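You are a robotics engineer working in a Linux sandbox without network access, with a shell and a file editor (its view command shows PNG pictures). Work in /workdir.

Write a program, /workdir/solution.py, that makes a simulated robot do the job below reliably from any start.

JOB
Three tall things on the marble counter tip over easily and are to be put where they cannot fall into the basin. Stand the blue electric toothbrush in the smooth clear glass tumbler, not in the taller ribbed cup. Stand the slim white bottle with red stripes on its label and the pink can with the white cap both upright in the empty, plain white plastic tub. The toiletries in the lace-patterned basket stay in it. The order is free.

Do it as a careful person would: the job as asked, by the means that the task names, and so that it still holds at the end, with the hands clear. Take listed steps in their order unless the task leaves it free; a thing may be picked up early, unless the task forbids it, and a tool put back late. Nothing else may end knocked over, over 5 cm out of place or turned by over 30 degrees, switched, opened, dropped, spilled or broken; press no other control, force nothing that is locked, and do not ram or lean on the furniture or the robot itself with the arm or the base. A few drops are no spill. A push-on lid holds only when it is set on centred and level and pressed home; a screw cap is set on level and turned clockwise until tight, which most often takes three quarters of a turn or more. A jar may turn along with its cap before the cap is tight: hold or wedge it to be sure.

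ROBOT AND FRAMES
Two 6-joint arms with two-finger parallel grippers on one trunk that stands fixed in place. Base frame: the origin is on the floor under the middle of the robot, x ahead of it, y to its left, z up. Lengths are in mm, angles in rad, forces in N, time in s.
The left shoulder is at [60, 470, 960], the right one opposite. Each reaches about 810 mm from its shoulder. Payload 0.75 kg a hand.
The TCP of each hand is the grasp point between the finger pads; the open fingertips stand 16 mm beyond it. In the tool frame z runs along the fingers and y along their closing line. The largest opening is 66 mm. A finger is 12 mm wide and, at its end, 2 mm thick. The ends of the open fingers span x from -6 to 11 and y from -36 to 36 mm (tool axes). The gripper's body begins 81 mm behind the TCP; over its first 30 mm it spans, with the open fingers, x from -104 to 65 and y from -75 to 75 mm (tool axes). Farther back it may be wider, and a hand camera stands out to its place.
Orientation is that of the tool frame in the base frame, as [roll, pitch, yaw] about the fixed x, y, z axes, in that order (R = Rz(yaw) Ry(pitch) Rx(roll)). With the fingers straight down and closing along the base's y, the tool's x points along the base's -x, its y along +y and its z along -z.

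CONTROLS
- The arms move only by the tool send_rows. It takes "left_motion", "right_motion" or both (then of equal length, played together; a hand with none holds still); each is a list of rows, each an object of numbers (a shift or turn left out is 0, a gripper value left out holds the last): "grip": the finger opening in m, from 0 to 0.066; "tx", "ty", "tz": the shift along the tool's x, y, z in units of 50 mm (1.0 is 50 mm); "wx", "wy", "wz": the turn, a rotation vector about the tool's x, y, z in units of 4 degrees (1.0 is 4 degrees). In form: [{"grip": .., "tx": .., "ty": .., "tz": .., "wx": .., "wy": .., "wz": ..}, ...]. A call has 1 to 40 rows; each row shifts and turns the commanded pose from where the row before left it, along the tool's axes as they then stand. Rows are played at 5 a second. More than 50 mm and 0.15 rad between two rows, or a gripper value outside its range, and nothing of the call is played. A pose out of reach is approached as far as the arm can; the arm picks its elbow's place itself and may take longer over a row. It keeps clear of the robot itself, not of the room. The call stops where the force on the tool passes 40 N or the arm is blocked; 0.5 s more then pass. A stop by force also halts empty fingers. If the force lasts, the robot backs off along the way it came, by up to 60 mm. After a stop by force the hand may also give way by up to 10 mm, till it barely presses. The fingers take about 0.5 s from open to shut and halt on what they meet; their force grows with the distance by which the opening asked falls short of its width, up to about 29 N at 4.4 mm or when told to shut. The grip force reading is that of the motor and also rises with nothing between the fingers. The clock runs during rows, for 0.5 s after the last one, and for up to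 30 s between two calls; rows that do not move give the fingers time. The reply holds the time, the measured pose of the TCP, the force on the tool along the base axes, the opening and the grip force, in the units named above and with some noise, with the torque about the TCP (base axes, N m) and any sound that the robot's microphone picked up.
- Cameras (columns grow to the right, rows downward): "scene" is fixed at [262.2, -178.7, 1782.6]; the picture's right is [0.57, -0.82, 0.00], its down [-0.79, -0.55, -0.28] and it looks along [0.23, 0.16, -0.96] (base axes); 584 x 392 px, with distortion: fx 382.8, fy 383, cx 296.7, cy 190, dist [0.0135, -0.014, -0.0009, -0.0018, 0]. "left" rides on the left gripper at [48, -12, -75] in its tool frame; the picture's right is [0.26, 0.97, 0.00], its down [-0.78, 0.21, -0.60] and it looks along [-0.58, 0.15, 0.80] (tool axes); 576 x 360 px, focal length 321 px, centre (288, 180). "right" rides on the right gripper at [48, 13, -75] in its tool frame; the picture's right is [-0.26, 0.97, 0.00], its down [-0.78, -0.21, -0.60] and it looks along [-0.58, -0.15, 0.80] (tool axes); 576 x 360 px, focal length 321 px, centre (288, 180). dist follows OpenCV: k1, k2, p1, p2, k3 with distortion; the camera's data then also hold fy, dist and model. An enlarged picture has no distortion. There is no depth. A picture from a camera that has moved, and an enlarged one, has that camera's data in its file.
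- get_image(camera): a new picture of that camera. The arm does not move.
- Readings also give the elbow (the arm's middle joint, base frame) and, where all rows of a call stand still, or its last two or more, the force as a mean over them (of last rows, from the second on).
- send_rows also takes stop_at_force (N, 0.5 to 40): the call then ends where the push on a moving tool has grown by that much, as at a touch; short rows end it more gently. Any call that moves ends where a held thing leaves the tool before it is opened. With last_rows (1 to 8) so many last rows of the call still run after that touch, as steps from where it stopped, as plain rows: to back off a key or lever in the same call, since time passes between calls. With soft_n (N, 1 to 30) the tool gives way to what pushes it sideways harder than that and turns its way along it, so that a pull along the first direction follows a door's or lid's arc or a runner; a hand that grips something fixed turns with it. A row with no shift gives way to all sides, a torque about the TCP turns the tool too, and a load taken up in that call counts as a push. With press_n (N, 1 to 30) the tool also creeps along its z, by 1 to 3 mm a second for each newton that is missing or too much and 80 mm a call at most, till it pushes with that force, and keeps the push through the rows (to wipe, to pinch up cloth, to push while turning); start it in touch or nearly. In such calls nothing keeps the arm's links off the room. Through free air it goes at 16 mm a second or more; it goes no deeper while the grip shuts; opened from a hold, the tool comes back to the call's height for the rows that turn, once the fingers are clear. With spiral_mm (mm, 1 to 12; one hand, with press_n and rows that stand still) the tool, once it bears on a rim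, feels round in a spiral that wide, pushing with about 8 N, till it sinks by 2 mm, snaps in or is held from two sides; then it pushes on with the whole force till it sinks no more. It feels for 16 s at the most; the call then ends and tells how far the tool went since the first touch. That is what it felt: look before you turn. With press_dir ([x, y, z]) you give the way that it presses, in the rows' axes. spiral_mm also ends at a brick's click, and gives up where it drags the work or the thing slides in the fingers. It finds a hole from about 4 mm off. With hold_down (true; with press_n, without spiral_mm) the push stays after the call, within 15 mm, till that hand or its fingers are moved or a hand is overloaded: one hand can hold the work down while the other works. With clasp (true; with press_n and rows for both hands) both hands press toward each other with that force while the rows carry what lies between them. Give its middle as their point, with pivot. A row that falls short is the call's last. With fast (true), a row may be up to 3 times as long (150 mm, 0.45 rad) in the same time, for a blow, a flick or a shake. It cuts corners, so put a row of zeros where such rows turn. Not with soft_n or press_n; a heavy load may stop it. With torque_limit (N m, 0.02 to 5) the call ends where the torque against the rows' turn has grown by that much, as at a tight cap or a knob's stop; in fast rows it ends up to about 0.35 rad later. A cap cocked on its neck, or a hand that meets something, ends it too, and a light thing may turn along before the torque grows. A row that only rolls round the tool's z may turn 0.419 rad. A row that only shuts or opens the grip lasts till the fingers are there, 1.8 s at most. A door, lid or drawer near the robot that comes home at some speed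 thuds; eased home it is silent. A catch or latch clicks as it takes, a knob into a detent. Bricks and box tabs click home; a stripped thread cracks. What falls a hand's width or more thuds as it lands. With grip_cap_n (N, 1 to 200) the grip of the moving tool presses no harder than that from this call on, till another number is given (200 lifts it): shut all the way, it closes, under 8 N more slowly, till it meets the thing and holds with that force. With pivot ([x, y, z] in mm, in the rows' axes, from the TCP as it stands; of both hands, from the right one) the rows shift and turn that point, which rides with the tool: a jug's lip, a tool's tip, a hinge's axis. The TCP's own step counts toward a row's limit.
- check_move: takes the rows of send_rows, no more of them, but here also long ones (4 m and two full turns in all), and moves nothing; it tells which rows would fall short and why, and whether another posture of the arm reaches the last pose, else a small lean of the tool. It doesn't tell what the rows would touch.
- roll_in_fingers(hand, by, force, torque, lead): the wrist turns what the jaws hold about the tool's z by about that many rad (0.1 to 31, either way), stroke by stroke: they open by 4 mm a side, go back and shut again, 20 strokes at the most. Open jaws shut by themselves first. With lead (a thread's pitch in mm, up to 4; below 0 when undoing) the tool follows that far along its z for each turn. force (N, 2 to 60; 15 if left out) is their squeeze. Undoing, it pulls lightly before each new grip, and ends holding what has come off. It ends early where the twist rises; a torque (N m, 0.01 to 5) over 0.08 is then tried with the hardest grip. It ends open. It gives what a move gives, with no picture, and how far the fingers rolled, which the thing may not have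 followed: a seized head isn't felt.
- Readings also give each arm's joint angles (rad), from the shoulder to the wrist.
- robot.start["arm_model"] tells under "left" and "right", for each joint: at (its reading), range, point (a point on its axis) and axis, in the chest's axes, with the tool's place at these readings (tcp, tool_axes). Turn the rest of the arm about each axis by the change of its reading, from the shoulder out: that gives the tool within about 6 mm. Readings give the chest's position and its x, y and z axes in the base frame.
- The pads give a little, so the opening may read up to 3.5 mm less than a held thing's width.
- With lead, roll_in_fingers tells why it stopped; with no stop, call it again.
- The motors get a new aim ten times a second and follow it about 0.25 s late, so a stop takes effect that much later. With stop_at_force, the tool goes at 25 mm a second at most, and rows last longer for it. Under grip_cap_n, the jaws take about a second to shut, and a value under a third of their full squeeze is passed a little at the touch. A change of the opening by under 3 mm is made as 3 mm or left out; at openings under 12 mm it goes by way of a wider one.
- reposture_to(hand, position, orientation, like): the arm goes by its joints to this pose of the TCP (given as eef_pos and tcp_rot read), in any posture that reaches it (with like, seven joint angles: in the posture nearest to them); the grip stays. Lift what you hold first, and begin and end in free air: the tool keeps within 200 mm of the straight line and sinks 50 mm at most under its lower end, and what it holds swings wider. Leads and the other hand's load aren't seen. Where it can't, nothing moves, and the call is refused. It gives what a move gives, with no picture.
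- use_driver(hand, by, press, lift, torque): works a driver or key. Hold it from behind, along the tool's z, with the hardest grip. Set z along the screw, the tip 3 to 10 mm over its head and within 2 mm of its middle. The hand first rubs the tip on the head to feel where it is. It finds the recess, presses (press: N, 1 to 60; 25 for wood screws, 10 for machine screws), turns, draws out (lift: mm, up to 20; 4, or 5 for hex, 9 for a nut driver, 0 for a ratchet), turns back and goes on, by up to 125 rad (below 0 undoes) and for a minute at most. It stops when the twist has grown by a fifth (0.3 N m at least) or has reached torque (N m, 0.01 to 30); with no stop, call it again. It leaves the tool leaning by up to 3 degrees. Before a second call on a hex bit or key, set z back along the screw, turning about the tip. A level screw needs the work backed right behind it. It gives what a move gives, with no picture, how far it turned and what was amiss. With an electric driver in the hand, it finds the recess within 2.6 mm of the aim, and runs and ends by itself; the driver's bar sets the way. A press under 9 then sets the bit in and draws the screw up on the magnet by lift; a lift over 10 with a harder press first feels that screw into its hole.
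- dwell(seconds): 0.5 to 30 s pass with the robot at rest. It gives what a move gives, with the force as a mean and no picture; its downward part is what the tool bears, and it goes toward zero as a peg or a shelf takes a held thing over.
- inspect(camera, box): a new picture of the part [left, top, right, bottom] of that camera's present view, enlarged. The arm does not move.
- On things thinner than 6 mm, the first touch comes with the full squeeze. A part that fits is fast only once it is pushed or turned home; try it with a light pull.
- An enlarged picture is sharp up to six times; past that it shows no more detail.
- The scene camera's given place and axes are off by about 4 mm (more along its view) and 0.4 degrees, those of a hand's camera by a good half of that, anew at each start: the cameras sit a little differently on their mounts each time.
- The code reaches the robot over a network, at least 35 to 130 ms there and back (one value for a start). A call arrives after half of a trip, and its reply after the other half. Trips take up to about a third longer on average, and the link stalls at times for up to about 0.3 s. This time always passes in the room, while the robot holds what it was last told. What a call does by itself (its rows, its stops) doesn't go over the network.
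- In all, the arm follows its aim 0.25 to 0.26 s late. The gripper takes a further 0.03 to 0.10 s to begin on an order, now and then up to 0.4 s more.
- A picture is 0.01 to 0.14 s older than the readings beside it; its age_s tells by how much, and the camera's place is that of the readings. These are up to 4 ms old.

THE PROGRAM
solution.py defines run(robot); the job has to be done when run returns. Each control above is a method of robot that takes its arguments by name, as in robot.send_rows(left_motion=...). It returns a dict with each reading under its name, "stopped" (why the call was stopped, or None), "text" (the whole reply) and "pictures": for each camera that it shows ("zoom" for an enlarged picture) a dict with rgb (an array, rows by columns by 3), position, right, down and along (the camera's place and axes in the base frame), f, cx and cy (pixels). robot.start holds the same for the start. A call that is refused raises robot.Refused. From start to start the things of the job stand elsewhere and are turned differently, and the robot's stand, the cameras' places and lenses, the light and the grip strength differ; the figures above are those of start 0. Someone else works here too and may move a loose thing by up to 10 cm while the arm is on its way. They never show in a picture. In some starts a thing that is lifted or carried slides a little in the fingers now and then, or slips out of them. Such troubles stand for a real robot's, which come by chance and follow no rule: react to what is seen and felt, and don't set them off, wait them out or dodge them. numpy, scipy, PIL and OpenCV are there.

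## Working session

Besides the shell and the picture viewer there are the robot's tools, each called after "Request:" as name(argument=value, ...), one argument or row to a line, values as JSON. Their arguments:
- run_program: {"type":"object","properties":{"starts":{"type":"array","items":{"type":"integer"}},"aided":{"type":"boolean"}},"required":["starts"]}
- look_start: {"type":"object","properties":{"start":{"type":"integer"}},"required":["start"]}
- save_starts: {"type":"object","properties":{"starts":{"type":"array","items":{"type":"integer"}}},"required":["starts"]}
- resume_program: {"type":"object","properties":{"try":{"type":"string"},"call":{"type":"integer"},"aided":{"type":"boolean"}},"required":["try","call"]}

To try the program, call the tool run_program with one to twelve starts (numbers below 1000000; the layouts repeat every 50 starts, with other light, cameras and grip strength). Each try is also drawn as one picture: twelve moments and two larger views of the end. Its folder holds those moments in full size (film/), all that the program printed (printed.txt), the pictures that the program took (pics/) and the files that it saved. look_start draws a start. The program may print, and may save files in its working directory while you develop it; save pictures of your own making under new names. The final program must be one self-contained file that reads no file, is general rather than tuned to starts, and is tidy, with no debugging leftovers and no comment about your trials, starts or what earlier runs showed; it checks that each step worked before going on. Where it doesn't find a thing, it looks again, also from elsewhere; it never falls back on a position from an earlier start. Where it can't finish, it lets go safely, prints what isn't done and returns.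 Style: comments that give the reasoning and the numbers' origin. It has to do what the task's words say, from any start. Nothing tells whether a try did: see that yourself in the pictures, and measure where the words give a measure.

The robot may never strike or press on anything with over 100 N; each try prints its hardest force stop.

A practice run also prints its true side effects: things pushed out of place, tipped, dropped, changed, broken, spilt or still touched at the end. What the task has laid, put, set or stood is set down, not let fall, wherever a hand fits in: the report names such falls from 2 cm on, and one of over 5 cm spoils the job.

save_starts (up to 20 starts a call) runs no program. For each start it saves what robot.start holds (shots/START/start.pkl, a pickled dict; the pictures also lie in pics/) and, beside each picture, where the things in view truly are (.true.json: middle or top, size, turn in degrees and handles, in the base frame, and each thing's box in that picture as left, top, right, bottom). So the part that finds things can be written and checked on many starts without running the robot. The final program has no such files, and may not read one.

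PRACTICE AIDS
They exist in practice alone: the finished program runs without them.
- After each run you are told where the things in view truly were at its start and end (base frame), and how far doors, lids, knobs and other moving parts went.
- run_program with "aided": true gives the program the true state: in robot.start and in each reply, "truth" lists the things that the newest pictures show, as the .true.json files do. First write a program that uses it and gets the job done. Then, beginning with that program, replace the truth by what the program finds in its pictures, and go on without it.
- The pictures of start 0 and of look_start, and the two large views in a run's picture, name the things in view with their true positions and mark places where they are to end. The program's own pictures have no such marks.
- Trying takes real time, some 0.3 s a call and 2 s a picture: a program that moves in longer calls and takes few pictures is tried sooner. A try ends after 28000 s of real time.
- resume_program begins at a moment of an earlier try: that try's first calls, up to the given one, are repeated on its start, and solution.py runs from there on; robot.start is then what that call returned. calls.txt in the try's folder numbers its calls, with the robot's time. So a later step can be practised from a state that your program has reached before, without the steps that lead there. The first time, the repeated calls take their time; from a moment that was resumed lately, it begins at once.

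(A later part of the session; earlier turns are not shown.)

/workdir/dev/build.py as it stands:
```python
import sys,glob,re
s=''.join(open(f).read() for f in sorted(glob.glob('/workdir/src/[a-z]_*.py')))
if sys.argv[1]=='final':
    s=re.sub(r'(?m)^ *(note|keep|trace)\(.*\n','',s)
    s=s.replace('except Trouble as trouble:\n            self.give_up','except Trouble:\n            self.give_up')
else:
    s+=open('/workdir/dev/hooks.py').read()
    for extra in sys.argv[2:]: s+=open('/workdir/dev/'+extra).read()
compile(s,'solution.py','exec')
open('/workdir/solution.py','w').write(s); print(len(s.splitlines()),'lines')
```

View /workdir/runs/019_start117/film.png

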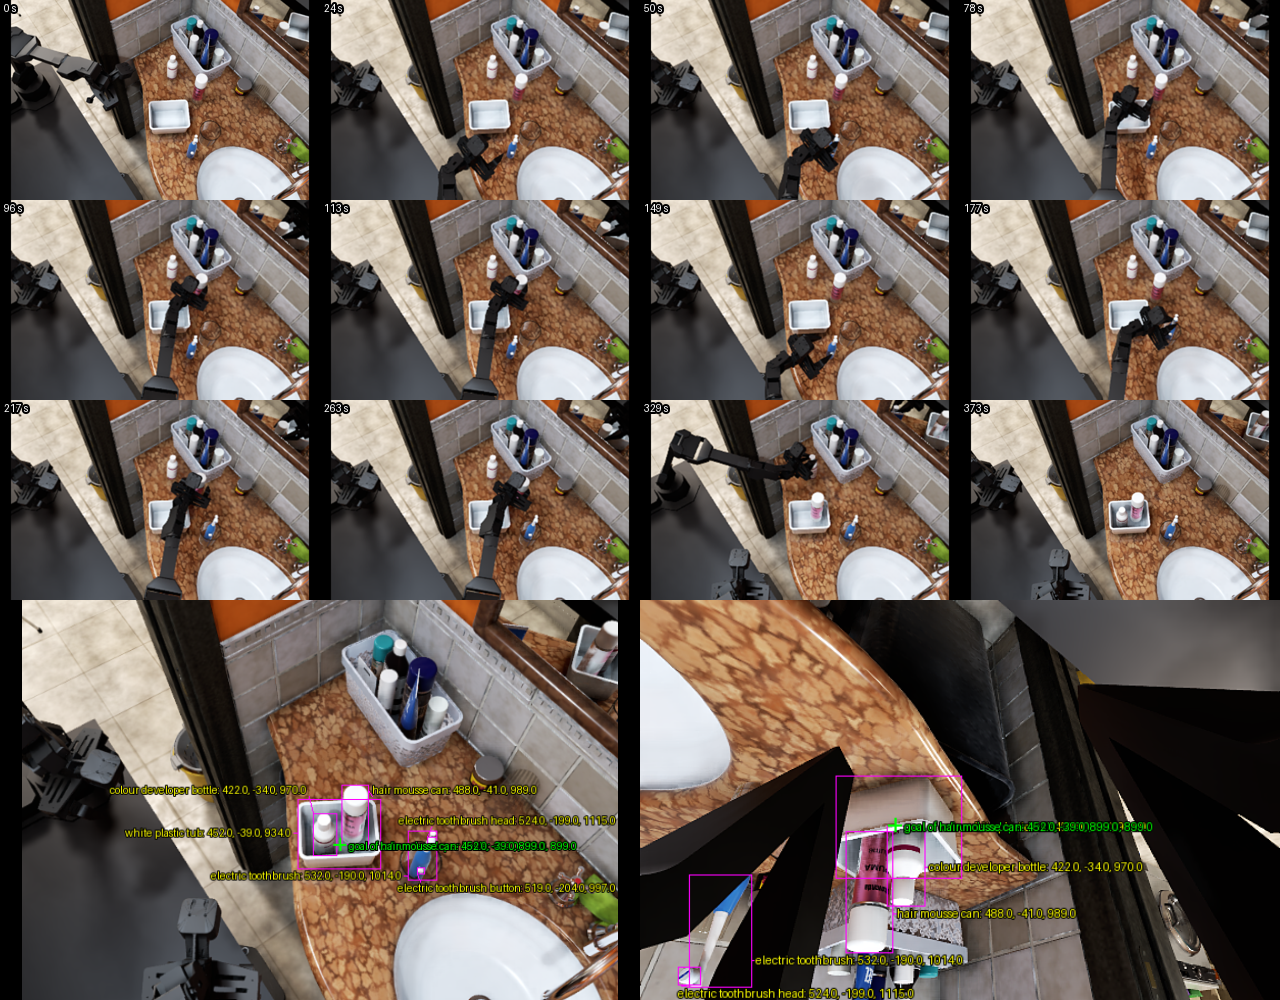

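```bash
cd /workdir/runs; head -5 019_start117/calls.txt | cut -c1-300; grep -n -i 'stop' 019_start117/calls.txt 019_start119/calls.txt | cut -c1-300; cat 019_start117/printed.txt; ls 019_start117/pics/*.png | xargs -n1 basename | tr '\n' ' '; echo; ls 019_start119/pics/*.png | xargs -n1 basename | tr '\n' ' '
```

```text
1 1.6 s send_rows
2 4.0 s send_rows
3 5.6 s send_rows
4 10.4 s send_rows
5 10.5 s inspect
the brush slid in the fingers; looking again
the can slid in the fingers; looking again
the right arm was stopped: stopped in row 8 (right hand): the held thing left the tool; the commanded pose is now the measured one; looking again
000_left.png 000_right.png 000_scene.png 006_zoom.png 007_zoom.png 009_zoom.png 010_zoom.png 013_zoom.png 014_zoom.png 015_zoom.png 016_zoom.png 017_right.png 020_right.png 023_right.png 025_right.png 030_right.png 045_zoom.png 046_zoom.png 047_zoom.png 048_zoom.png 051_zoom.png 052_zoom.png 053_zoom.png 054_zoom.png 055_right.png 058_right.png 060_right.png 063_right.png 071_right.png 092_zoom.png 093_zoom.png 094_zoom.png 095_zoom.png 098_zoom.png 099_zoom.png 100_zoom.png 101_zoom.png 102_right.png 105_right.png 107_right.png 109_right.png 114_right.png 116_right.png 117_zoom.png 119_right.png 120_zoom.png 140_right.png 142_zoom.png 143_zoom.png 144_zoom.png 145_zoom.png 148_zoom.png 149_zoom.png 150_zoom.png 151_zoom.png 152_right.png 154_right.png 156_right.png 159_right.png 163_right.png 164_zoom.png 170_zoom.png 171_zoom.png 172_zoom.png 173_zoom.png 176_zoom.png 177_zoom.png 178_zoom.png 179_zoom.png 180_right.png 182_right.png 184_right.png 186_right.png 191_right.png 192_zoom.png 194_right.png 195_zoom.png 197_right.png 198_zoom.png 217_right.png 219_zoom.png 220_zoom.png 221_zoom.png 222_zoom.png 225_zoom.png 226_zoom.png 227_zoom.png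 228_zoom.png 229_left.png 231_left.png 233_left.png 235_left.png 241_left.png 243_left.png 245_left.png 246_zoom.png 248_left.png 249_zoom.png 268_left.png 270_zoom.png 271_zoom.png 272_zoom.png 273_zoom.png 
000_left.png 000_right.png 000_scene.png 006_zoom.png 007_zoom.png 008_zoom.png 009_zoom.png 012_zoom.png 013_zoom.png 014_zoom.png 015_zoom.png 016_left.png 019_left.png 022_left.png 024_left.png 029_left.png 040_left.png 046_zoom.png 047_zoom.png 048_zoom.png 049_zoom.png 052_zoom.png 053_zoom.png 054_zoom.png 055_zoom.png 056_right.png 059_right.png 061_right.png 064_right.png 069_right.png 072_right.png 074_right.png 075_zoom.png 077_right.png 078_zoom.png 099_right.png 101_zoom.png 102_zoom.png 103_zoom.png 104_zoom.png 108_zoom.png 109_zoom.png 110_zoom.png 111_zoom.png 112_left.png 115_left.png 117_left.png 119_left.png 123_left.png 125_left.png 127_left.png 128_zoom.png 131_left.png 132_zoom.png 134_left.png 135_zoom.png 153_left.png 155_zoom.png 157_zoom.png 158_zoom.png 159_zoom.png 161_zoom.png 162_zoom.png 163_zoom.png 164_zoom.png 165_left.png 168_left.png 170_left.png 172_left.png 180_zoom.png 181_zoom.png 182_zoom.png 183_zoom.png 186_zoom.png 187_zoom.png 188_zoom.png 189_zoom.png 190_left.png 192_left.png 194_left.png 197_left.png 201_left.png 203_left.png 205_left.png 206_zoom.png 209_left.png 210_zoom.png 212_left.png 213_zoom.png 229_left.png 231_zoom.png 232_zoom.png 233_zoom.png 234_zoom.png 
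```

```bash
cd /workdir; cat > dev/mont.py <<'E'
import sys,cv2,numpy as np
out,cols,w=sys.argv[1],int(sys.argv[2]),int(sys.argv[3]); ims=[]
for p in sys.argv[4:]:
    im=cv2.imread(p); h=int(w*0.66); s=min(w/im.shape[1],h/im.shape[0]); im=cv2.resize(im,None,fx=s,fy=s,interpolation=cv2.INTER_AREA)
    c=np.zeros((h,w,3),np.uint8); c[:im.shape[0],:im.shape[1]]=im[:h,:w]
    cv2.putText(c,p.split('start')[-1].replace('/pics','')[:-4],(4,16),0,0.5,(0,255,255),1); ims.append(c)
while len(ims)%cols: ims.append(np.zeros_like(ims[0]))
cv2.imwrite(out,np.vstack([np.hstack(ims[i:i+cols]) for i in range(0,len(ims),cols)]))
E
A=runs/019_start117/pics; B=runs/019_start119/pics
python dev/mont.py /tmp/m.png 4 420 $A/114_right.png $A/119_right.png $A/140_right.png $A/159_right.png $A/163_right.png $A/164_zoom.png $A/170_zoom.png $A/180_right.png $B/029_left.png $B/040_left.png $B/165_left.png $B/168_left.png $B/170_left.png $B/172_left.png $B/190_left.png $B/197_left.png; sed -n 135,155p runs/019_start117/calls.txt | tr '\n' ';'; echo; sed -n 140,165p runs/019_start119/calls.txt | tr '\n' ';'
```

```text
135 221.6 s send_rows;136 223.1 s send_rows;137 223.2 s get_image;138 223.8 s inspect;139 226.7 s send_rows;140 228.9 s send_rows;141 231.8 s send_rows;142 235.7 s send_rows;143 235.8 s inspect;144 236.0 s inspect;145 236.1 s inspect;146 236.2 s inspect;147 246.8 s send_rows;148 246.9 s inspect;149 247.0 s inspect;150 247.2 s inspect;151 247.2 s inspect;152 252.6 s get_image;153 255.1 s send_rows;154 255.2 s get_image;155 257.3 s send_rows;
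140 232.8 s send_rows;141 232.9 s get_image;142 235.0 s send_rows;143 235.1 s get_image;144 236.8 s send_rows;145 236.9 s get_image;146 240.6 s send_rows;147 242.4 s send_rows;148 244.8 s send_rows;149 246.7 s send_rows;150 249.5 s send_rows;151 253.7 s send_rows;152 253.8 s inspect;153 254.0 s inspect;154 254.1 s inspect;155 254.2 s inspect;156 264.5 s send_rows;157 264.7 s inspect;158 264.8 s inspect;159 264.9 s inspect;160 265.1 s inspect;161 271.8 s get_image;162 274.5 s send_rows;163 274.6 s get_image;164 276.7 s send_rows;165 276.9 s get_image;
```

View /tmp/m.png

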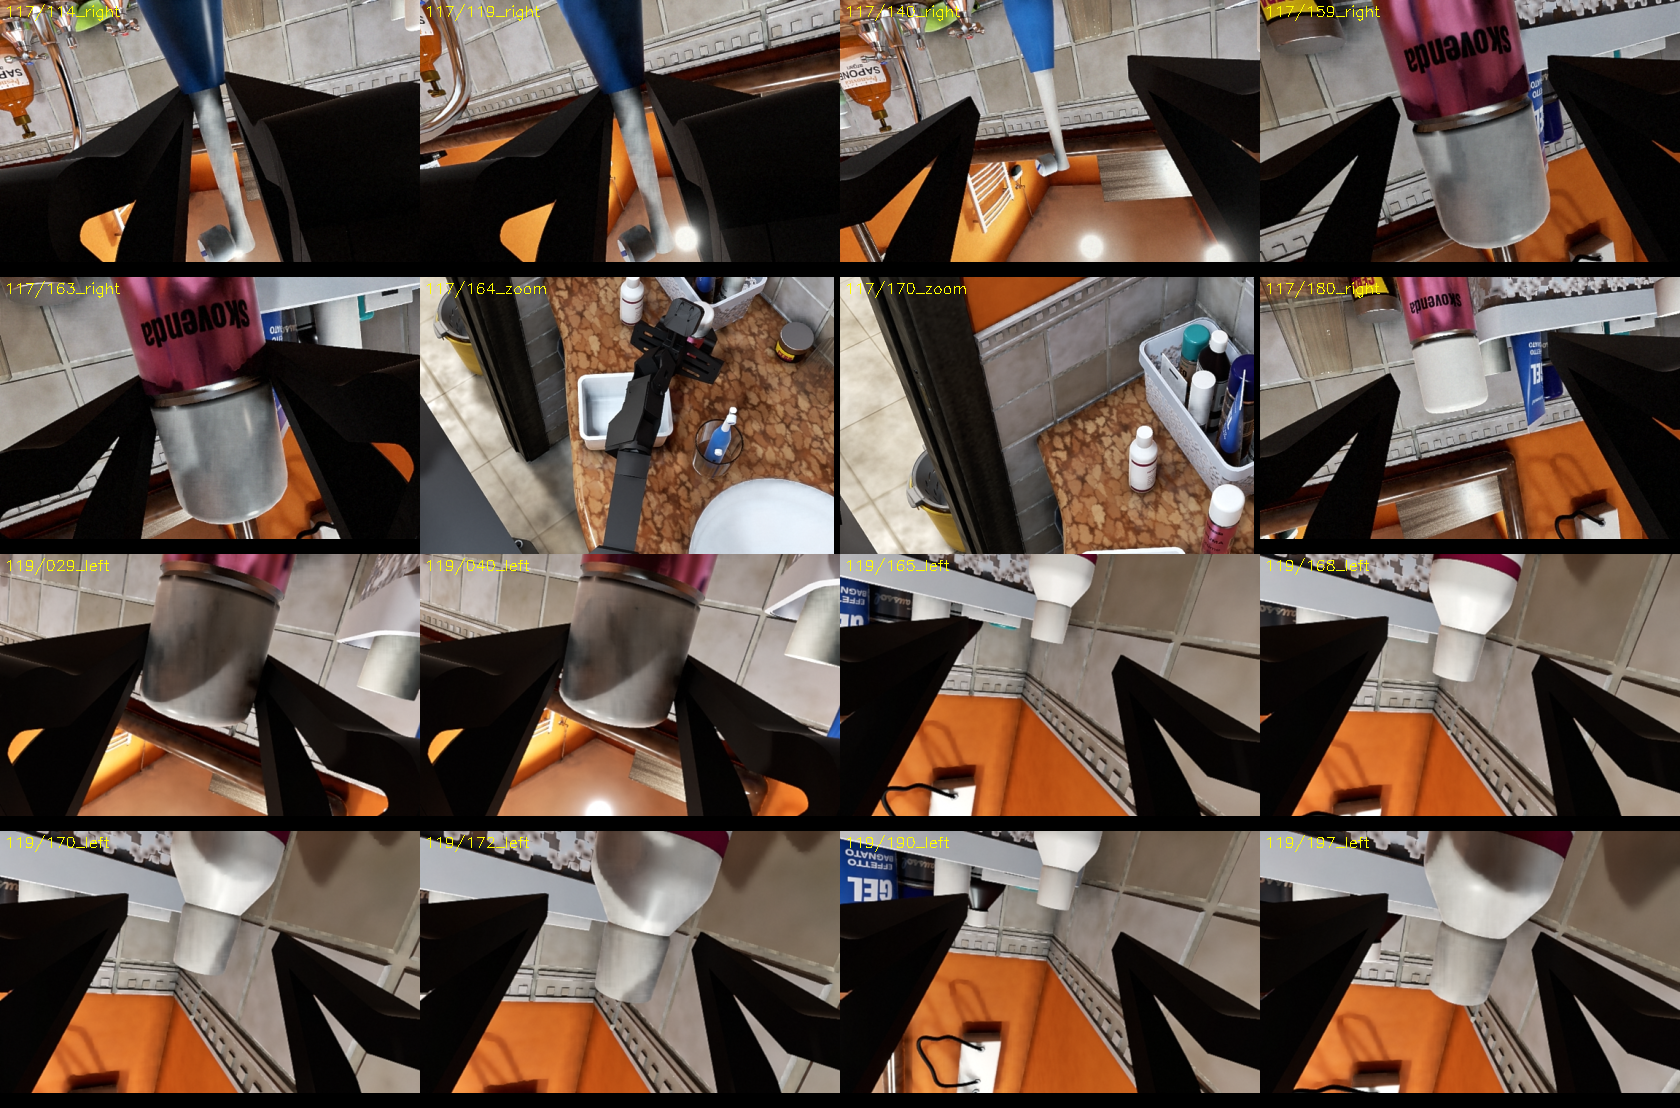

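```bash
cd /workdir; A=runs/019_start117/pics; B=runs/019_start119/pics; C=runs/019_start113/pics; ls $C/*.png | xargs -n1 basename | tr '\n' ' '
python dev/mont.py /tmp/m.png 4 420 $B/119_left.png $B/123_left.png $B/125_left.png $B/127_left.png $B/131_left.png $B/134_left.png $B/153_left.png $B/158_zoom.png $A/025_right.png $A/030_right.png $A/102_right.png $A/109_right.png
```

```text
000_left.png 000_right.png 000_scene.png 006_zoom.png 007_zoom.png 008_zoom.png 009_zoom.png 012_zoom.png 013_zoom.png 014_zoom.png 015_zoom.png 016_right.png 019_right.png 021_right.png 024_right.png 029_right.png 031_right.png 032_zoom.png 035_right.png 036_zoom.png 038_right.png 039_zoom.png 059_right.png 061_zoom.png 062_zoom.png 063_zoom.png 064_zoom.png 067_zoom.png 068_zoom.png 069_zoom.png 070_zoom.png 071_right.png 074_right.png 076_right.png 079_right.png 084_right.png 085_zoom.png 087_right.png 088_zoom.png 091_right.png 092_zoom.png 094_right.png 095_zoom.png 115_right.png 117_zoom.png 118_zoom.png 119_zoom.png 120_zoom.png 123_zoom.png 124_zoom.png 125_zoom.png 126_zoom.png 127_left.png 130_left.png 132_left.png 134_left.png 139_left.png 141_left.png 142_zoom.png 144_left.png 145_zoom.png 162_left.png 164_zoom.png 165_zoom.png 166_zoom.png 167_zoom.png 
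```

View /tmp/m.png

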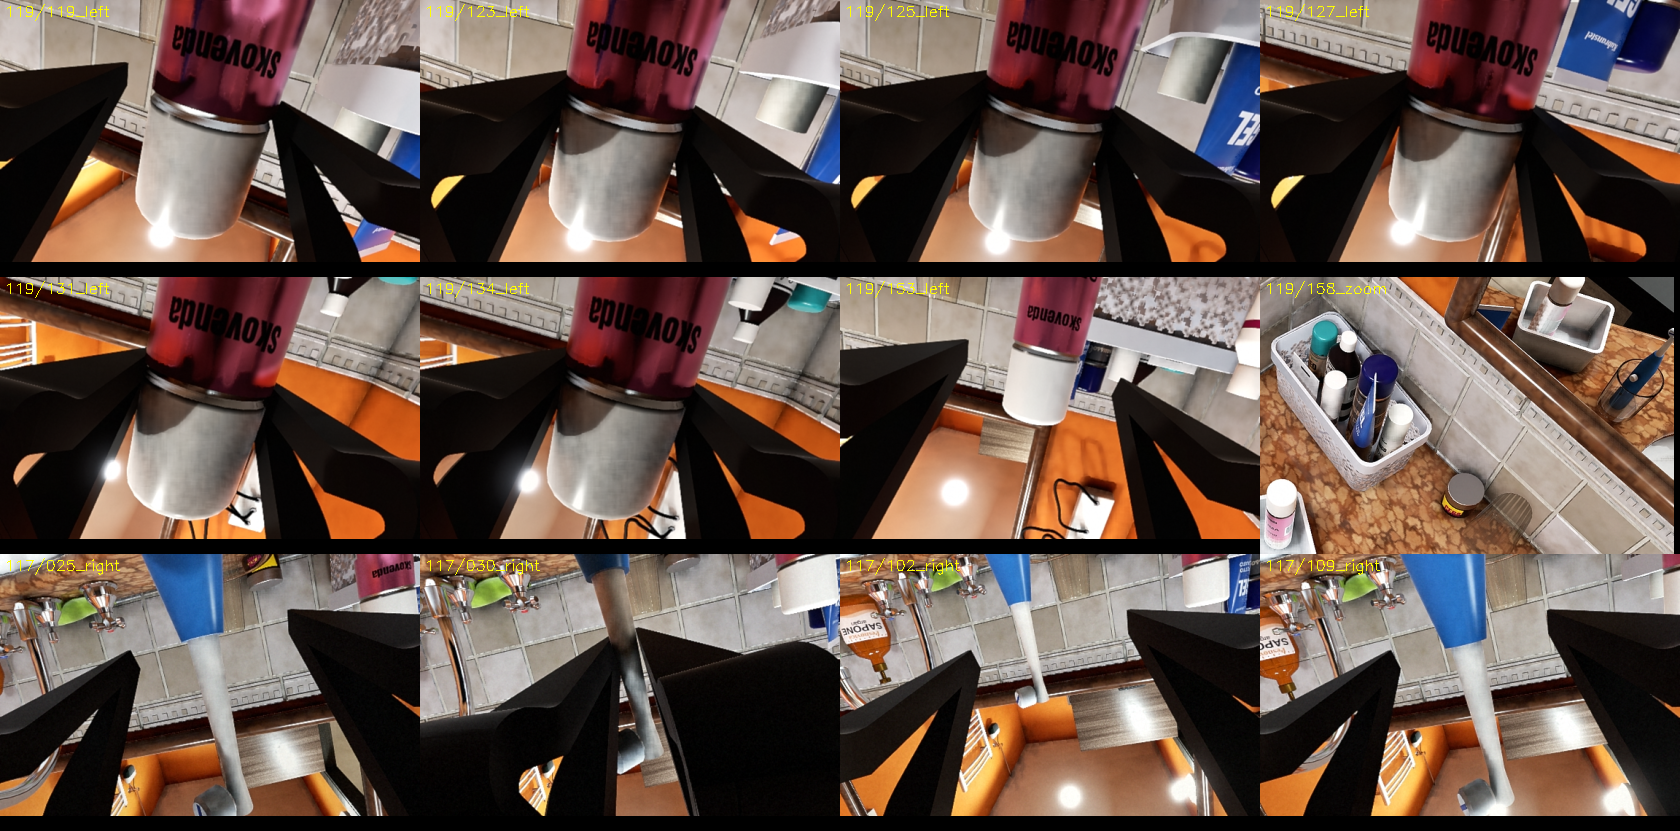

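```bash
cd /workdir; B=runs/019_start119/pics; C=runs/019_start113/pics
python dev/mont.py /tmp/m.png 4 420 $B/056_right.png $B/064_right.png $B/069_right.png $B/072_right.png $B/074_right.png $B/077_right.png $B/078_zoom.png $B/099_right.png $C/134_left.png $C/144_left.png $C/162_left.png $C/164_zoom.png
```

```text
(no output)
```

View /tmp/m.png

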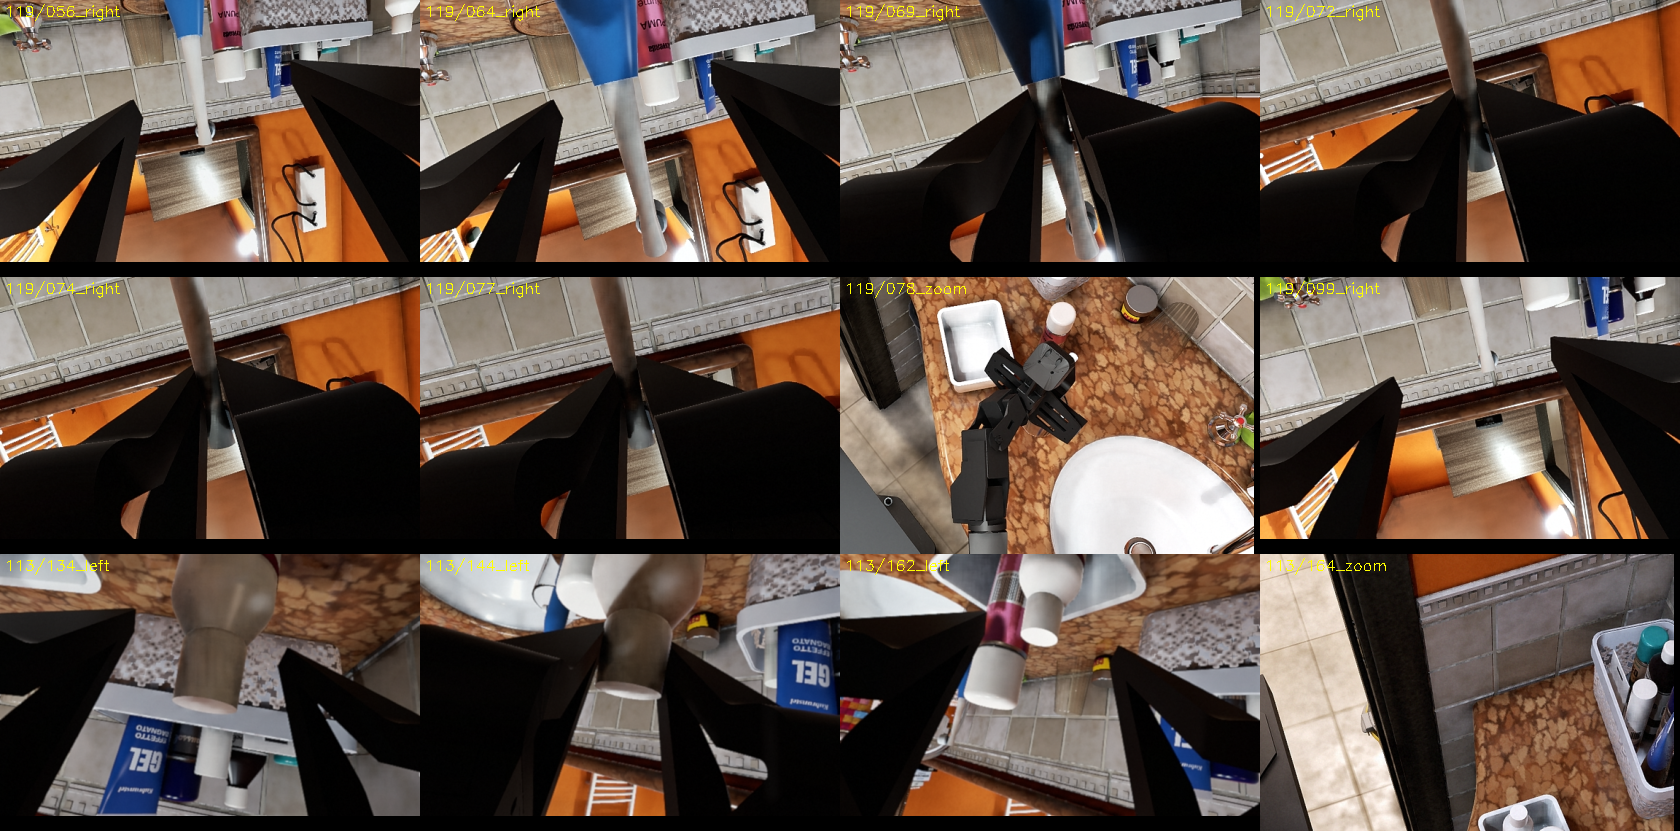

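```bash
cd /workdir; cp solution.py /tmp/final_019.py; cat dev/summ.py; python dev/build.py dev
```

```text
import sys,glob,re
for p in sorted(glob.glob(f'/workdir/runs/{sys.argv[1]}_*'),key=lambda p:int(p.split('start')[-1])):
    try: L=open(p+'/trace.txt').read().split('\n')
    except: print(p,'none'); continue
    out=p.split('/')[-1]; last=None
    for l in L:
        w=l.split()
        if not w: continue
        if w[0]=='JOB': out+=f'\n  {w[1]} {w[2][0]} c{w[3]}'
        elif w[0]=='sight': out+=f' s{w[1][1:]}'
        elif w[0]=="hold": out+=f" h{w[1][1:]}"+(f"({m})" if abs(m:=round(float(w[2])))>5 else "")
        elif w[0]=='way' and float(w[1])<14: out+=f' way{w[1]}'
        elif w[0] in('PRINT','STOP','TXT','TROUBLE'): out+=' <'+l.strip()[:60]+'>'
        elif len(w)>2 and w[2]=='lower': last=l
        elif len(w)>2 and w[2]=='open' and last:
            m=re.search(r'\[([^\]]*)\] (\S+)( T.*)?$',last[last.index('F['):].split('] ',1)[1]); out+=f' left{float(m[1].split()[2]):.0f}'
            if m[3]: out+=' '+m[3][m[3].index('tilt'):].replace('.0','').replace('tilt ','t').split(',')[0]
            last=None
    print(out)
1967 lines
```

Request:
run_program(
  starts=[125,126,127,128,129,130,131,132,133,134,135,150],
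  aided=true,
)

```text
start 125: the program ran to its end; ended at 218 s after 144 calls; force stops 0; side effects: none; picture: runs/020_start125/film.png
truly, at the start (base frame, mm): electric toothbrush middle [399.0, -139.0, 1002.0], turned 162.0 degrees; tooth glass top [494.0, -140.0, 907.0], turned -139.0 degrees; colour developer bottle middle [498.0, 167.0, 966.0], turned -107.0 degrees; white plastic tub top [488.0, 23.0, 899.0], turned -114.0 degrees; hair mousse can middle [702.0, -81.0, 985.0], turned -3.0 degrees; electric toothbrush head middle [403.0, -128.0, 1103.0], turned to -0.0 degrees (shut 0.0, open 360.0); white plastic tub middle [488.0, 23.0, 934.0], turned -114.0 degrees; tooth glass middle [494.0, -140.0, 941.0], turned -139.0 degrees; hair colour box middle [635.0, -995.0, 972.0], turned -172.0 degrees
truly, at the end (base frame, mm): electric toothbrush middle [490.0, -141.0, 1014.0], turned 162.0 degrees; colour developer bottle middle [518.0, 21.0, 970.0], turned -119.0 degrees; white plastic tub top [488.0, 23.0, 899.0], turned -114.0 degrees; hair mousse can middle [453.0, 29.0, 989.0], turned -31.0 degrees; electric toothbrush head middle [494.0, -130.0, 1115.0], turned to 0.0 degrees (shut 0.0, open 360.0); electric toothbrush button middle [496.0, -123.0, 997.0], slid to -0.0 (shut 0.0, open 4.0); tooth glass middle [494.0, -140.0, 941.0], turned -139.0 degrees
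truly, parts that move: electric toothbrush head turns from 0 (shut) to 360 (open) degrees: -0 at the start, -0 to -0 on the way, 0 at the end; electric toothbrush button slides from 0 (shut) to 4 (open) mm: -0 at the start, -0 to -0 on the way, -0 at the end; basin plug slides from 0 (shut) to 8 (open) mm: 8 at the start, 8 to 8 on the way, 8 at the end; basin hot tap turns from 0 (shut) to 180 (open) degrees: 0 at the start, 0 to 0 on the way, 0 at the end; basin plug rod slides from 0 (shut) to 20 (open) mm: -0 at the start, -0 to -0 on the way, -0 at the end
cpu 59

start 126: the program ran to its end; ended at 268 s after 179 calls; force stops 1, the hardest at 40 N; side effects: none; picture: runs/020_start126/film.png
truly, at the start (base frame, mm): electric toothbrush middle [487.0, -186.0, 1002.0], turned -153.0 degrees; tooth glass top [585.0, -144.0, 907.0], turned -103.0 degrees; colour developer bottle middle [583.0, 207.0, 966.0], turned 178.0 degrees; white plastic tub top [524.0, 14.0, 899.0], turned -162.0 degrees; hair mousse can middle [691.0, -89.0, 985.0], turned 46.0 degrees; white plastic tub middle [524.0, 14.0, 934.0], turned -162.0 degrees; electric toothbrush head middle [482.0, -175.0, 1103.0], turned to -0.0 degrees (shut 0.0, open 360.0); tooth glass middle [585.0, -144.0, 941.0], turned -103.0 degrees
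truly, at the end (base frame, mm): electric toothbrush middle [589.0, -146.0, 1014.0], turned -159.0 degrees; tooth glass top [585.0, -144.0, 907.0], turned -103.0 degrees; colour developer bottle middle [510.0, 39.0, 970.0], turned 137.0 degrees; white plastic tub top [524.0, 14.0, 899.0], turned -162.0 degrees; hair mousse can middle [549.0, 1.0, 989.0], turned 25.0 degrees
truly, parts that move: electric toothbrush head turns from 0 (shut) to 360 (open) degrees: -0 at the start, -0 to -0 on the way, 0 at the end; electric toothbrush button slides from 0 (shut) to 4 (open) mm: -0 at the start, -0 to -0 on the way, -0 at the end
cpu 77 28:the right arm was stopped: stopped in row 3 (right hand): the force on the tool passed its limit at 40 N (the readings are from after the stop); the commanded pose is now the measured one | 127:the bottle slid in the fingers; looking again

start 127: the program ran to its end; ended at 203 s after 148 calls; force stops 0; side effects: none; picture: runs/020_start127/film.png
truly, at the start (base frame, mm): electric toothbrush middle [414.0, -108.0, 1002.0], turned -114.0 degrees; tooth glass top [512.0, -71.0, 907.0], turned 79.0 degrees; colour developer bottle middle [493.0, 187.0, 966.0], turned -53.0 degrees; white plastic tub top [480.0, 74.0, 899.0], turned -80.0 degrees; hair mousse can middle [617.0, 32.0, 985.0], turned -73.0 degrees; electric toothbrush head middle [403.0, -103.0, 1103.0], turned to -0.0 degrees (shut 0.0, open 360.0); electric toothbrush button middle [396.0, -100.0, 985.0], slid to -0.0 (shut 0.0, open 4.0); white plastic tub middle [480.0, 74.0, 934.0], turned -80.0 degrees; tooth glass middle [512.0, -71.0, 941.0], turned 79.0 degrees; hair colour box middle [635.0, -945.0, 972.0], turned -172.0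 degrees
truly, at the end (base frame, mm): electric toothbrush middle [510.0, -74.0, 1014.0], turned -113.0 degrees; tooth glass top [512.0, -71.0, 907.0], turned 79.0 degrees; colour developer bottle middle [446.0, 80.0, 970.0], turned -55.0 degrees; white plastic tub top [480.0, 74.0, 899.0], turned -80.0 degrees; hair mousse can middle [515.0, 64.0, 989.0], turned -67.0 degrees; electric toothbrush head middle [499.0, -69.0, 1115.0], turned to 0.0 degrees (shut 0.0, open 360.0); electric toothbrush button middle [492.0, -66.0, 997.0], slid to -0.0 (shut 0.0, open 4.0); white plastic tub middle [480.0, 74.0, 934.0], turned -80.0 degrees
truly, parts that move: electric toothbrush head turns from 0 (shut) to 360 (open) degrees: -0 at the start, -0 to -0 on the way, 0 at the end; electric toothbrush button slides from 0 (shut) to 4 (open) mm: -0 at the start, -0 to -0 on the way, -0 at the end; basin plug slides from 0 (shut) to 8 (open) mm: 8 at the start, 8 to 8 on the way, 8 at the end; basin hot tap turns from 0 (shut) to 180 (open) degrees: 0 at the start, 0 to 0 on the way, 0 at the end
cpu 63

start 128: the program ran to its end; ended at 215 s after 149 calls; force stops 0; side effects: none; picture: runs/020_start128/film.png
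truly, at the start (base frame, mm): electric toothbrush middle [466.0, -285.0, 1002.0], turned 180.0 degrees; colour developer bottle middle [517.0, 143.0, 966.0], turned -19.0 degrees; white plastic tub top [530.0, -81.0, 899.0], turned 62.0 degrees; hair mousse can middle [706.0, -150.0, 985.0], turned -14.0 degrees; electric toothbrush head middle [466.0, -273.0, 1103.0], turned to -0.0 degrees (shut 0.0, open 360.0); electric toothbrush button middle [466.0, -266.0, 985.0], slid to -0.0 (shut 0.0, open 4.0); white plastic tub middle [530.0, -81.0, 934.0], turned 62.0 degrees; tooth glass middle [590.0, -306.0, 941.0], turned -135.0 degrees; deodorant stick middle [714.0, 43.0, 985.0], turned -110.0 degrees
truly, at the end (base frame, mm): electric toothbrush middle [590.0, -308.0, 1014.0], turned 174.0 degrees; tooth glass top [590.0, -306.0, 907.0], turned -135.0 degrees; colour developer bottle middle [499.0, -77.0, 970.0], turned -63.0 degrees; white plastic tub top [530.0, -81.0, 899.0], turned 62.0 degrees; hair mousse can middle [568.0, -81.0, 989.0], turned -13.0 degrees
truly, parts that move: electric toothbrush head turns from 0 (shut) to 360 (open) degrees: -0 at the start, -0 to -0 on the way, -0 at the end; electric toothbrush button slides from 0 (shut) to 4 (open) mm: -0 at the start, -0 to -0 on the way, -0 at the end; basin hot tap turns from 0 (shut) to 180 (open) degrees: 0 at the start, 0 to 0 on the way, 0 at the end; basin plug slides from 0 (shut) to 8 (open) mm: 8 at the start, 8 to 8 on the way, 8 at the end; basin plug rod slides from 0 (shut) to 20 (open) mm: -0 at the start, -0 to -0 on the way, -0 at the end
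cpu 68

start 129: the program ran to its end; ended at 233 s after 149 calls; force stops 0; side effects: none; picture: runs/020_start129/film.png
truly, at the start (base frame, mm): electric toothbrush middle [426.0, -191.0, 1002.0], turned -43.0 degrees; tooth glass top [550.0, -193.0, 907.0], turned 105.0 degrees; colour developer bottle middle [590.0, 118.0, 966.0], turned 150.0 degrees; white plastic tub top [464.0, -67.0, 899.0], turned 91.0 degrees; hair mousse can middle [675.0, -151.0, 985.0], turned -114.0 degrees; white plastic tub middle [464.0, -67.0, 934.0], turned 91.0 degrees; electric toothbrush head middle [418.0, -200.0, 1103.0], turned to -0.0 degrees (shut 0.0, open 360.0); electric toothbrush button middle [413.0, -205.0, 985.0], slid to -0.0 (shut 0.0, open 4.0); tooth glass middle [550.0, -193.0, 941.0], turned 105.0 degrees; hair gel tube middle [712.0, 64.0, 1015.0], turned -135.0 degrees
truly, at the end (base frame, mm): electric toothbrush middle [548.0, -197.0, 1014.0], turned -51.0 degrees; colour developer bottle middle [496.0, -57.0, 970.0], turned 121.0 degrees; hair mousse can middle [431.0, -81.0, 989.0], turned -143.0 degrees; white plastic tub middle [464.0, -67.0, 934.0], turned 91.0 degrees; electric toothbrush head middle [539.0, -205.0, 1115.0], turned to 0.0 degrees (shut 0.0, open 360.0); electric toothbrush button middle [533.0, -209.0, 997.0], slid to -0.0 (shut 0.0, open 4.0)
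truly, parts that move: electric toothbrush head turns from 0 (shut) to 360 (open) degrees: -0 at the start, -0 to -0 on the way, 0 at the end; electric toothbrush button slides from 0 (shut) to 4 (open) mm: -0 at the start, -0 to -0 on the way, -0 at the end; basin hot tap turns from 0 (shut) to 180 (open) degrees: 0 at the start, 0 to 0 on the way, 0 at the end; basin plug rod slides from 0 (shut) to 20 (open) mm: -0 at the start, -0 to -0 on the way, -0 at the end; basin plug slides from 0 (shut) to 8 (open) mm: 8 at the start, 8 to 8 on the way, 8 at the end
cpu 77

start 130: the program ran to its end; ended at 214 s after 151 calls; force stops 0; side effects: none; picture: runs/020_start130/film.png
truly, at the start (base frame, mm): electric toothbrush middle [399.0, -144.0, 1002.0], turned -150.0 degrees; tooth glass top [497.0, -277.0, 907.0], turned -166.0 degrees; colour developer bottle middle [543.0, 9.0, 966.0], turned 35.0 degrees; white plastic tub top [537.0, -148.0, 899.0], turned 90.0 degrees; hair mousse can middle [703.0, -151.0, 985.0], turned -32.0 degrees; electric toothbrush head middle [393.0, -134.0, 1103.0], turned to -0.0 degrees (shut 0.0, open 360.0); electric toothbrush button middle [389.0, -127.0, 985.0], slid to -0.0 (shut 0.0, open 4.0); tooth glass middle [497.0, -277.0, 941.0], turned -166.0 degrees; white plastic tub middle [537.0, -148.0, 934.0], turned 90.0 degrees; hair gel tube middle [712.0, -36.0, 1015.0], turned -135.0 degrees; deodorant stick middle [714.0, 43.0, 985.0], turned -110.0 degrees
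truly, at the end (base frame, mm): electric toothbrush middle [491.0, -277.0, 1014.0], turned -169.0 degrees; tooth glass top [497.0, -277.0, 907.0], turned -166.0 degrees; colour developer bottle middle [515.0, -160.0, 970.0], turned 20.0 degrees; hair mousse can middle [572.0, -133.0, 989.0], turned -8.0 degrees; electric toothbrush head middle [489.0, -265.0, 1115.0], turned to 0.0 degrees (shut 0.0, open 360.0); electric toothbrush button middle [488.0, -258.0, 997.0], slid to -0.0 (shut 0.0, open 4.0); tooth glass middle [497.0, -277.0, 941.0], turned -166.0 degrees
truly, parts that move: electric toothbrush head turns from 0 (shut) to 360 (open) degrees: -0 at the start, -0 to -0 on the way, 0 at the end; electric toothbrush button slides from 0 (shut) to 4 (open) mm: -0 at the start, -0 to -0 on the way, -0 at the end; basin hot tap turns from 0 (shut) to 180 (open) degrees: 0 at the start, 0 to 0 on the way, 0 at the end
cpu 61

start 131: the program ran to its end; ended at 254 s after 175 calls; force stops 0; side effects: none; picture: runs/020_start131/film.png
truly, at the start (base frame, mm): electric toothbrush middle [407.0, -42.0, 1002.0], turned -123.0 degrees; tooth glass top [566.0, -131.0, 907.0], turned -3.0 degrees; colour developer bottle middle [507.0, 249.0, 966.0], turned -110.0 degrees; white plastic tub top [500.0, 30.0, 899.0], turned -180.0 degrees; hair mousse can middle [627.0, -4.0, 985.0], turned -125.0 degrees; electric toothbrush head middle [397.0, -36.0, 1103.0], turned to -0.0 degrees (shut 0.0, open 360.0); electric toothbrush button middle [391.0, -32.0, 985.0], slid to -0.0 (shut 0.0, open 4.0); white plastic tub middle [500.0, 30.0, 934.0], turned -180.0 degrees; hair gel tube middle [712.0, 114.0, 1015.0], turned -135.0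 degrees; deodorant stick middle [714.0, 193.0, 985.0], turned -110.0 degrees; tooth glass middle [566.0, -131.0, 941.0], turned -3.0 degrees; hair colour box middle [635.0, -995.0, 972.0], turned -172.0 degrees; dental floss card middle [719.0, 258.0, 968.0], turned -95.0 degrees
truly, at the end (base frame, mm): electric toothbrush middle [566.0, -134.0, 1014.0], turned -178.0 degrees; colour developer bottle middle [477.0, 60.0, 970.0], turned -155.0 degrees; white plastic tub top [500.0, 30.0, 899.0], turned 180.0 degrees; hair mousse can middle [521.0, -3.0, 989.0], turned -116.0 degrees; electric toothbrush head middle [566.0, -122.0, 1115.0], turned to -235.8 degrees (shut 0.0, open 360.0)
truly, parts that move: electric toothbrush head turns from 0 (shut) to 360 (open) degrees: -0 at the start, -235.8 to -0 on the way, -235.8 at the end; electric toothbrush button slides from 0 (shut) to 4 (open) mm: -0 at the start, -0 to -0 on the way, -0 at the end; basin hot tap turns from 0 (shut) to 180 (open) degrees: 0 at the start, 0 to 0 on the way, 0 at the end
cpu 80 32:the brush slid in the fingers; looking again

start 132: the program ran to its end; ended at 207 s after 142 calls; force stops 0; side effects: none; picture: runs/020_start132/film.png
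truly, at the start (base frame, mm): electric toothbrush middle [443.0, -209.0, 1002.0], turned 23.0 degrees; tooth glass top [530.0, -170.0, 907.0], turned 168.0 degrees; colour developer bottle middle [519.0, 101.0, 966.0], turned -110.0 degrees; white plastic tub top [486.0, -22.0, 899.0], turned 85.0 degrees; hair mousse can middle [623.0, 84.0, 985.0], turned -10.0 degrees; white plastic tub middle [486.0, -22.0, 934.0], turned 85.0 degrees; electric toothbrush head middle [448.0, -220.0, 1103.0], turned to -0.0 degrees (shut 0.0, open 360.0); electric toothbrush button middle [450.0, -227.0, 985.0], slid to -0.0 (shut 0.0, open 4.0); tooth glass middle [530.0, -170.0, 941.0], turned 168.0 degrees
truly, at the end (base frame, mm): electric toothbrush middle [529.0, -171.0, 1014.0], turned 15.0 degrees; colour developer bottle middle [519.0, -41.0, 970.0], turned -131.0 degrees; white plastic tub top [486.0, -22.0, 899.0], turned 85.0 degrees; hair mousse can middle [463.0, -9.0, 989.0], turned -26.0 degrees; electric toothbrush head middle [532.0, -182.0, 1115.0], turned to -0.0 degrees (shut 0.0, open 360.0); electric toothbrush button middle [534.0, -189.0, 997.0], slid to -0.0 (shut 0.0, open 4.0); white plastic tub middle [486.0, -22.0, 934.0], turned 85.0 degrees
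truly, parts that move: electric toothbrush head turns from 0 (shut) to 360 (open) degrees: -0 at the start, -0 to -0 on the way, -0 at the end; electric toothbrush button slides from 0 (shut) to 4 (open) mm: -0 at the start, -0 to -0 on the way, -0 at the end; basin hot tap turns from 0 (shut) to 180 (open) degrees: 0 at the start, 0 to 0 on the way, 0 at the end; basin plug rod slides from 0 (shut) to 20 (open) mm: -0 at the start, -0 to -0 on the way, -0 at the end
cpu 67

start 133: the program ran to its end; ended at 216 s after 145 calls; force stops 0; side effects: none; picture: runs/020_start133/film.png
truly, at the start (base frame, mm): electric toothbrush middle [484.0, -149.0, 1002.0], turned 138.0 degrees; tooth glass top [585.0, -171.0, 907.0], turned -84.0 degrees; colour developer bottle middle [613.0, 59.0, 966.0], turned 175.0 degrees; white plastic tub top [445.0, -27.0, 899.0], turned 168.0 degrees; hair mousse can middle [563.0, -70.0, 985.0], turned -102.0 degrees; electric toothbrush head middle [492.0, -140.0, 1103.0], turned to -0.0 degrees (shut 0.0, open 360.0); electric toothbrush button middle [497.0, -135.0, 985.0], slid to -0.0 (shut 0.0, open 4.0); white plastic tub middle [445.0, -27.0, 934.0], turned 168.0 degrees; tooth glass middle [585.0, -171.0, 941.0], turned -84.0 degrees; hair gel tube middle [712.0, 64.0, 1015.0], turned -135.0 degrees
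truly, at the end (base frame, mm): electric toothbrush middle [583.0, -172.0, 1014.0], turned 132.0 degrees; tooth glass top [585.0, -171.0, 907.0], turned -84.0 degrees; colour developer bottle middle [462.0, 2.0, 970.0], turned 167.0 degrees; hair mousse can middle [429.0, -55.0, 989.0], turned -80.0 degrees; white plastic tub middle [445.0, -27.0, 934.0], turned 168.0 degrees
truly, parts that move: electric toothbrush head turns from 0 (shut) to 360 (open) degrees: -0 at the start, -0 to -0 on the way, -0 at the end; electric toothbrush button slides from 0 (shut) to 4 (open) mm: -0 at the start, -0 to -0 on the way, -0 at the end; basin hot tap turns from 0 (shut) to 180 (open) degrees: 0 at the start, 0 to 0 on the way, 0 at the end
cpu 72

start 134: the program ran to its end; ended at 366 s after 227 calls; force stops 0; side effects: none; picture: runs/020_start134/film.png
truly, at the start (base frame, mm): electric toothbrush middle [405.0, -134.0, 1002.0], turned -116.0 degrees; tooth glass top [534.0, -180.0, 907.0], turned -129.0 degrees; colour developer bottle middle [610.0, 116.0, 966.0], turned -140.0 degrees; white plastic tub top [474.0, -14.0, 899.0], turned 114.0 degrees; hair mousse can middle [713.0, -117.0, 985.0], turned -89.0 degrees; electric toothbrush head middle [394.0, -129.0, 1103.0], turned to 0.0 degrees (shut 0.0, open 360.0); white plastic tub middle [474.0, -14.0, 934.0], turned 114.0 degrees; washing machine power key middle [222.0, -779.0, 768.0], slid to -0.0 (shut 0.0, open 4.0); washing machine half load key middle [182.0, -779.0, 768.0], slid to -0.0 (shut 0.0, open 4.0); tooth glass middle [534.0, -180.0, 941.0], turned -129.0 degrees; hair gel tube middle [712.0, 64.0, 1015.0], turned -135.0 degrees
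truly, at the end (base frame, mm): electric toothbrush middle [534.0, -182.0, 1014.0], turned -131.0 degrees; colour developer bottle middle [508.0, -14.0, 970.0], turned -155.0 degrees; white plastic tub top [474.0, -14.0, 899.0], turned 114.0 degrees; hair mousse can middle [439.0, -18.0, 989.0], turned -103.0 degrees; electric toothbrush head middle [525.0, -174.0, 1115.0], turned to 0.0 degrees (shut 0.0, open 360.0); electric toothbrush button middle [519.0, -169.0, 997.0], slid to -0.0 (shut 0.0, open 4.0); door thumb turn middle [-267.0, -359.0, 1007.0], turned to -0.0 degrees (shut 0.0, open 90.0); white plastic tub middle [474.0, -14.0, 934.0], turned 114.0 degrees
truly, parts that move: electric toothbrush head turns from 0 (shut) to 360 (open) degrees: 0 at the start, 0 to 0 on the way, 0 at the end; washing machine power key slides from 0 (shut) to 4 (open) mm: -0 at the start, -0 to -0 on the way, -0 at the end; washing machine half load key slides from 0 (shut) to 4 (open) mm: -0 at the start, -0 to -0 on the way, -0 at the end; washing machine programme dial turns from 0 (shut) to 270 (open) degrees: 0 at the start, 0 to 0 on the way, 0 at the end; door thumb turn turns from 0 (shut) to 90 (open) degrees: -0 at the start, -0 to -0 on the way, -0 at the end; basin hot tap turns from 0 (shut) to 180 (open) degrees: 0 at the start, 0 to 0 on the way, 0 at the end; basin plug slides from 0 (shut) to 8 (open) mm: 8 at the start, 8 to 8 on the way, 8 at the end; basin plug rod slides from 0 (shut) to 20 (open) mm: -0 at the start, -0 to -0 on the way, -0 at the end
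cpu 118 80:the can does not come to rest at its place | 91:the can slid in the fingers; looking again | 126:the can slid in the fingers; looking again

start 135: the program ran to its end; ended at 229 s after 149 calls; force stops 0; side effects: none; picture: runs/020_start135/film.png
truly, at the start (base frame, mm): electric toothbrush middle [420.0, -179.0, 1002.0], turned -23.0 degrees; tooth glass top [561.0, -171.0, 907.0], turned 127.0 degrees; colour developer bottle middle [578.0, 174.0, 966.0], turned 13.0 degrees; white plastic tub top [515.0, -17.0, 899.0], turned -3.0 degrees; hair mousse can middle [688.0, -55.0, 985.0], turned 125.0 degrees; electric toothbrush head middle [415.0, -190.0, 1103.0], turned to -0.0 degrees (shut 0.0, open 360.0); electric toothbrush button middle [413.0, -197.0, 985.0], slid to -0.0 (shut 0.0, open 4.0); white plastic tub middle [515.0, -17.0, 934.0], turned -3.0 degrees; tooth glass middle [561.0, -171.0, 941.0], turned 127.0 degrees
truly, at the end (base frame, mm): electric toothbrush middle [557.0, -169.0, 1014.0], turned -30.0 degrees; colour developer bottle middle [502.0, 17.0, 970.0], turned -8.0 degrees; hair mousse can middle [528.0, -38.0, 989.0], turned 169.0 degrees; electric toothbrush head middle [551.0, -179.0, 1115.0], turned to -0.0 degrees (shut 0.0, open 360.0); electric toothbrush button middle [548.0, -185.0, 997.0], slid to -0.0 (shut 0.0, open 4.0)
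truly, parts that move: electric toothbrush head turns from 0 (shut) to 360 (open) degrees: -0 at the start, -0 to -0 on the way, -0 at the end; electric toothbrush button slides from 0 (shut) to 4 (open) mm: -0 at the start, -0 to -0 on the way, -0 at the end; basin hot tap turns from 0 (shut) to 180 (open) degrees: 0 at the start, 0 to 0 on the way, 0 at the end
cpu 77

start 150: the program ran to its end; ended at 225 s after 149 calls; force stops 0; side effects: none; picture: runs/020_start150/film.png
truly, at the start (base frame, mm): electric toothbrush middle [409.0, -196.0, 1002.0], turned 86.0 degrees; tooth glass top [593.0, -194.0, 907.0], turned 0.0 degrees; colour developer bottle middle [572.0, 104.0, 966.0], turned 161.0 degrees; white plastic tub top [436.0, -54.0, 899.0], turned -110.0 degrees; hair mousse can middle [630.0, -105.0, 985.0], turned 41.0 degrees; electric toothbrush head middle [421.0, -197.0, 1103.0], turned to -0.0 degrees (shut 0.0, open 360.0); white plastic tub middle [436.0, -54.0, 934.0], turned -110.0 degrees; tooth glass middle [593.0, -194.0, 941.0], turned 0.0 degrees; hair gel tube middle [712.0, 64.0, 1015.0], turned -135.0 degrees; deodorant stick middle [714.0, 143.0, 985.0], turned -110.0 degrees
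truly, at the end (base frame, mm): electric toothbrush middle [591.0, -198.0, 1014.0], turned 71.0 degrees; colour developer bottle middle [468.0, -50.0, 970.0], turned 140.0 degrees; white plastic tub top [436.0, -54.0, 899.0], turned -110.0 degrees; hair mousse can middle [404.0, -58.0, 989.0], turned 25.0 degrees; white plastic tub middle [436.0, -54.0, 934.0], turned -110.0 degrees
truly, parts that move: electric toothbrush head turns from 0 (shut) to 360 (open) degrees: -0 at the start, -0 to -0 on the way, -0 at the end; electric toothbrush button slides from 0 (shut) to 4 (open) mm: -0 at the start, -0 to -0 on the way, -0 at the end; basin hot tap turns from 0 (shut) to 180 (open) degrees: 0 at the start, 0 to 0 on the way, 0 at the end; basin plug rod slides from 0 (shut) to 20 (open) mm: -0 at the start, -0 to -0 on the way, -0 at the end
cpu 77
```

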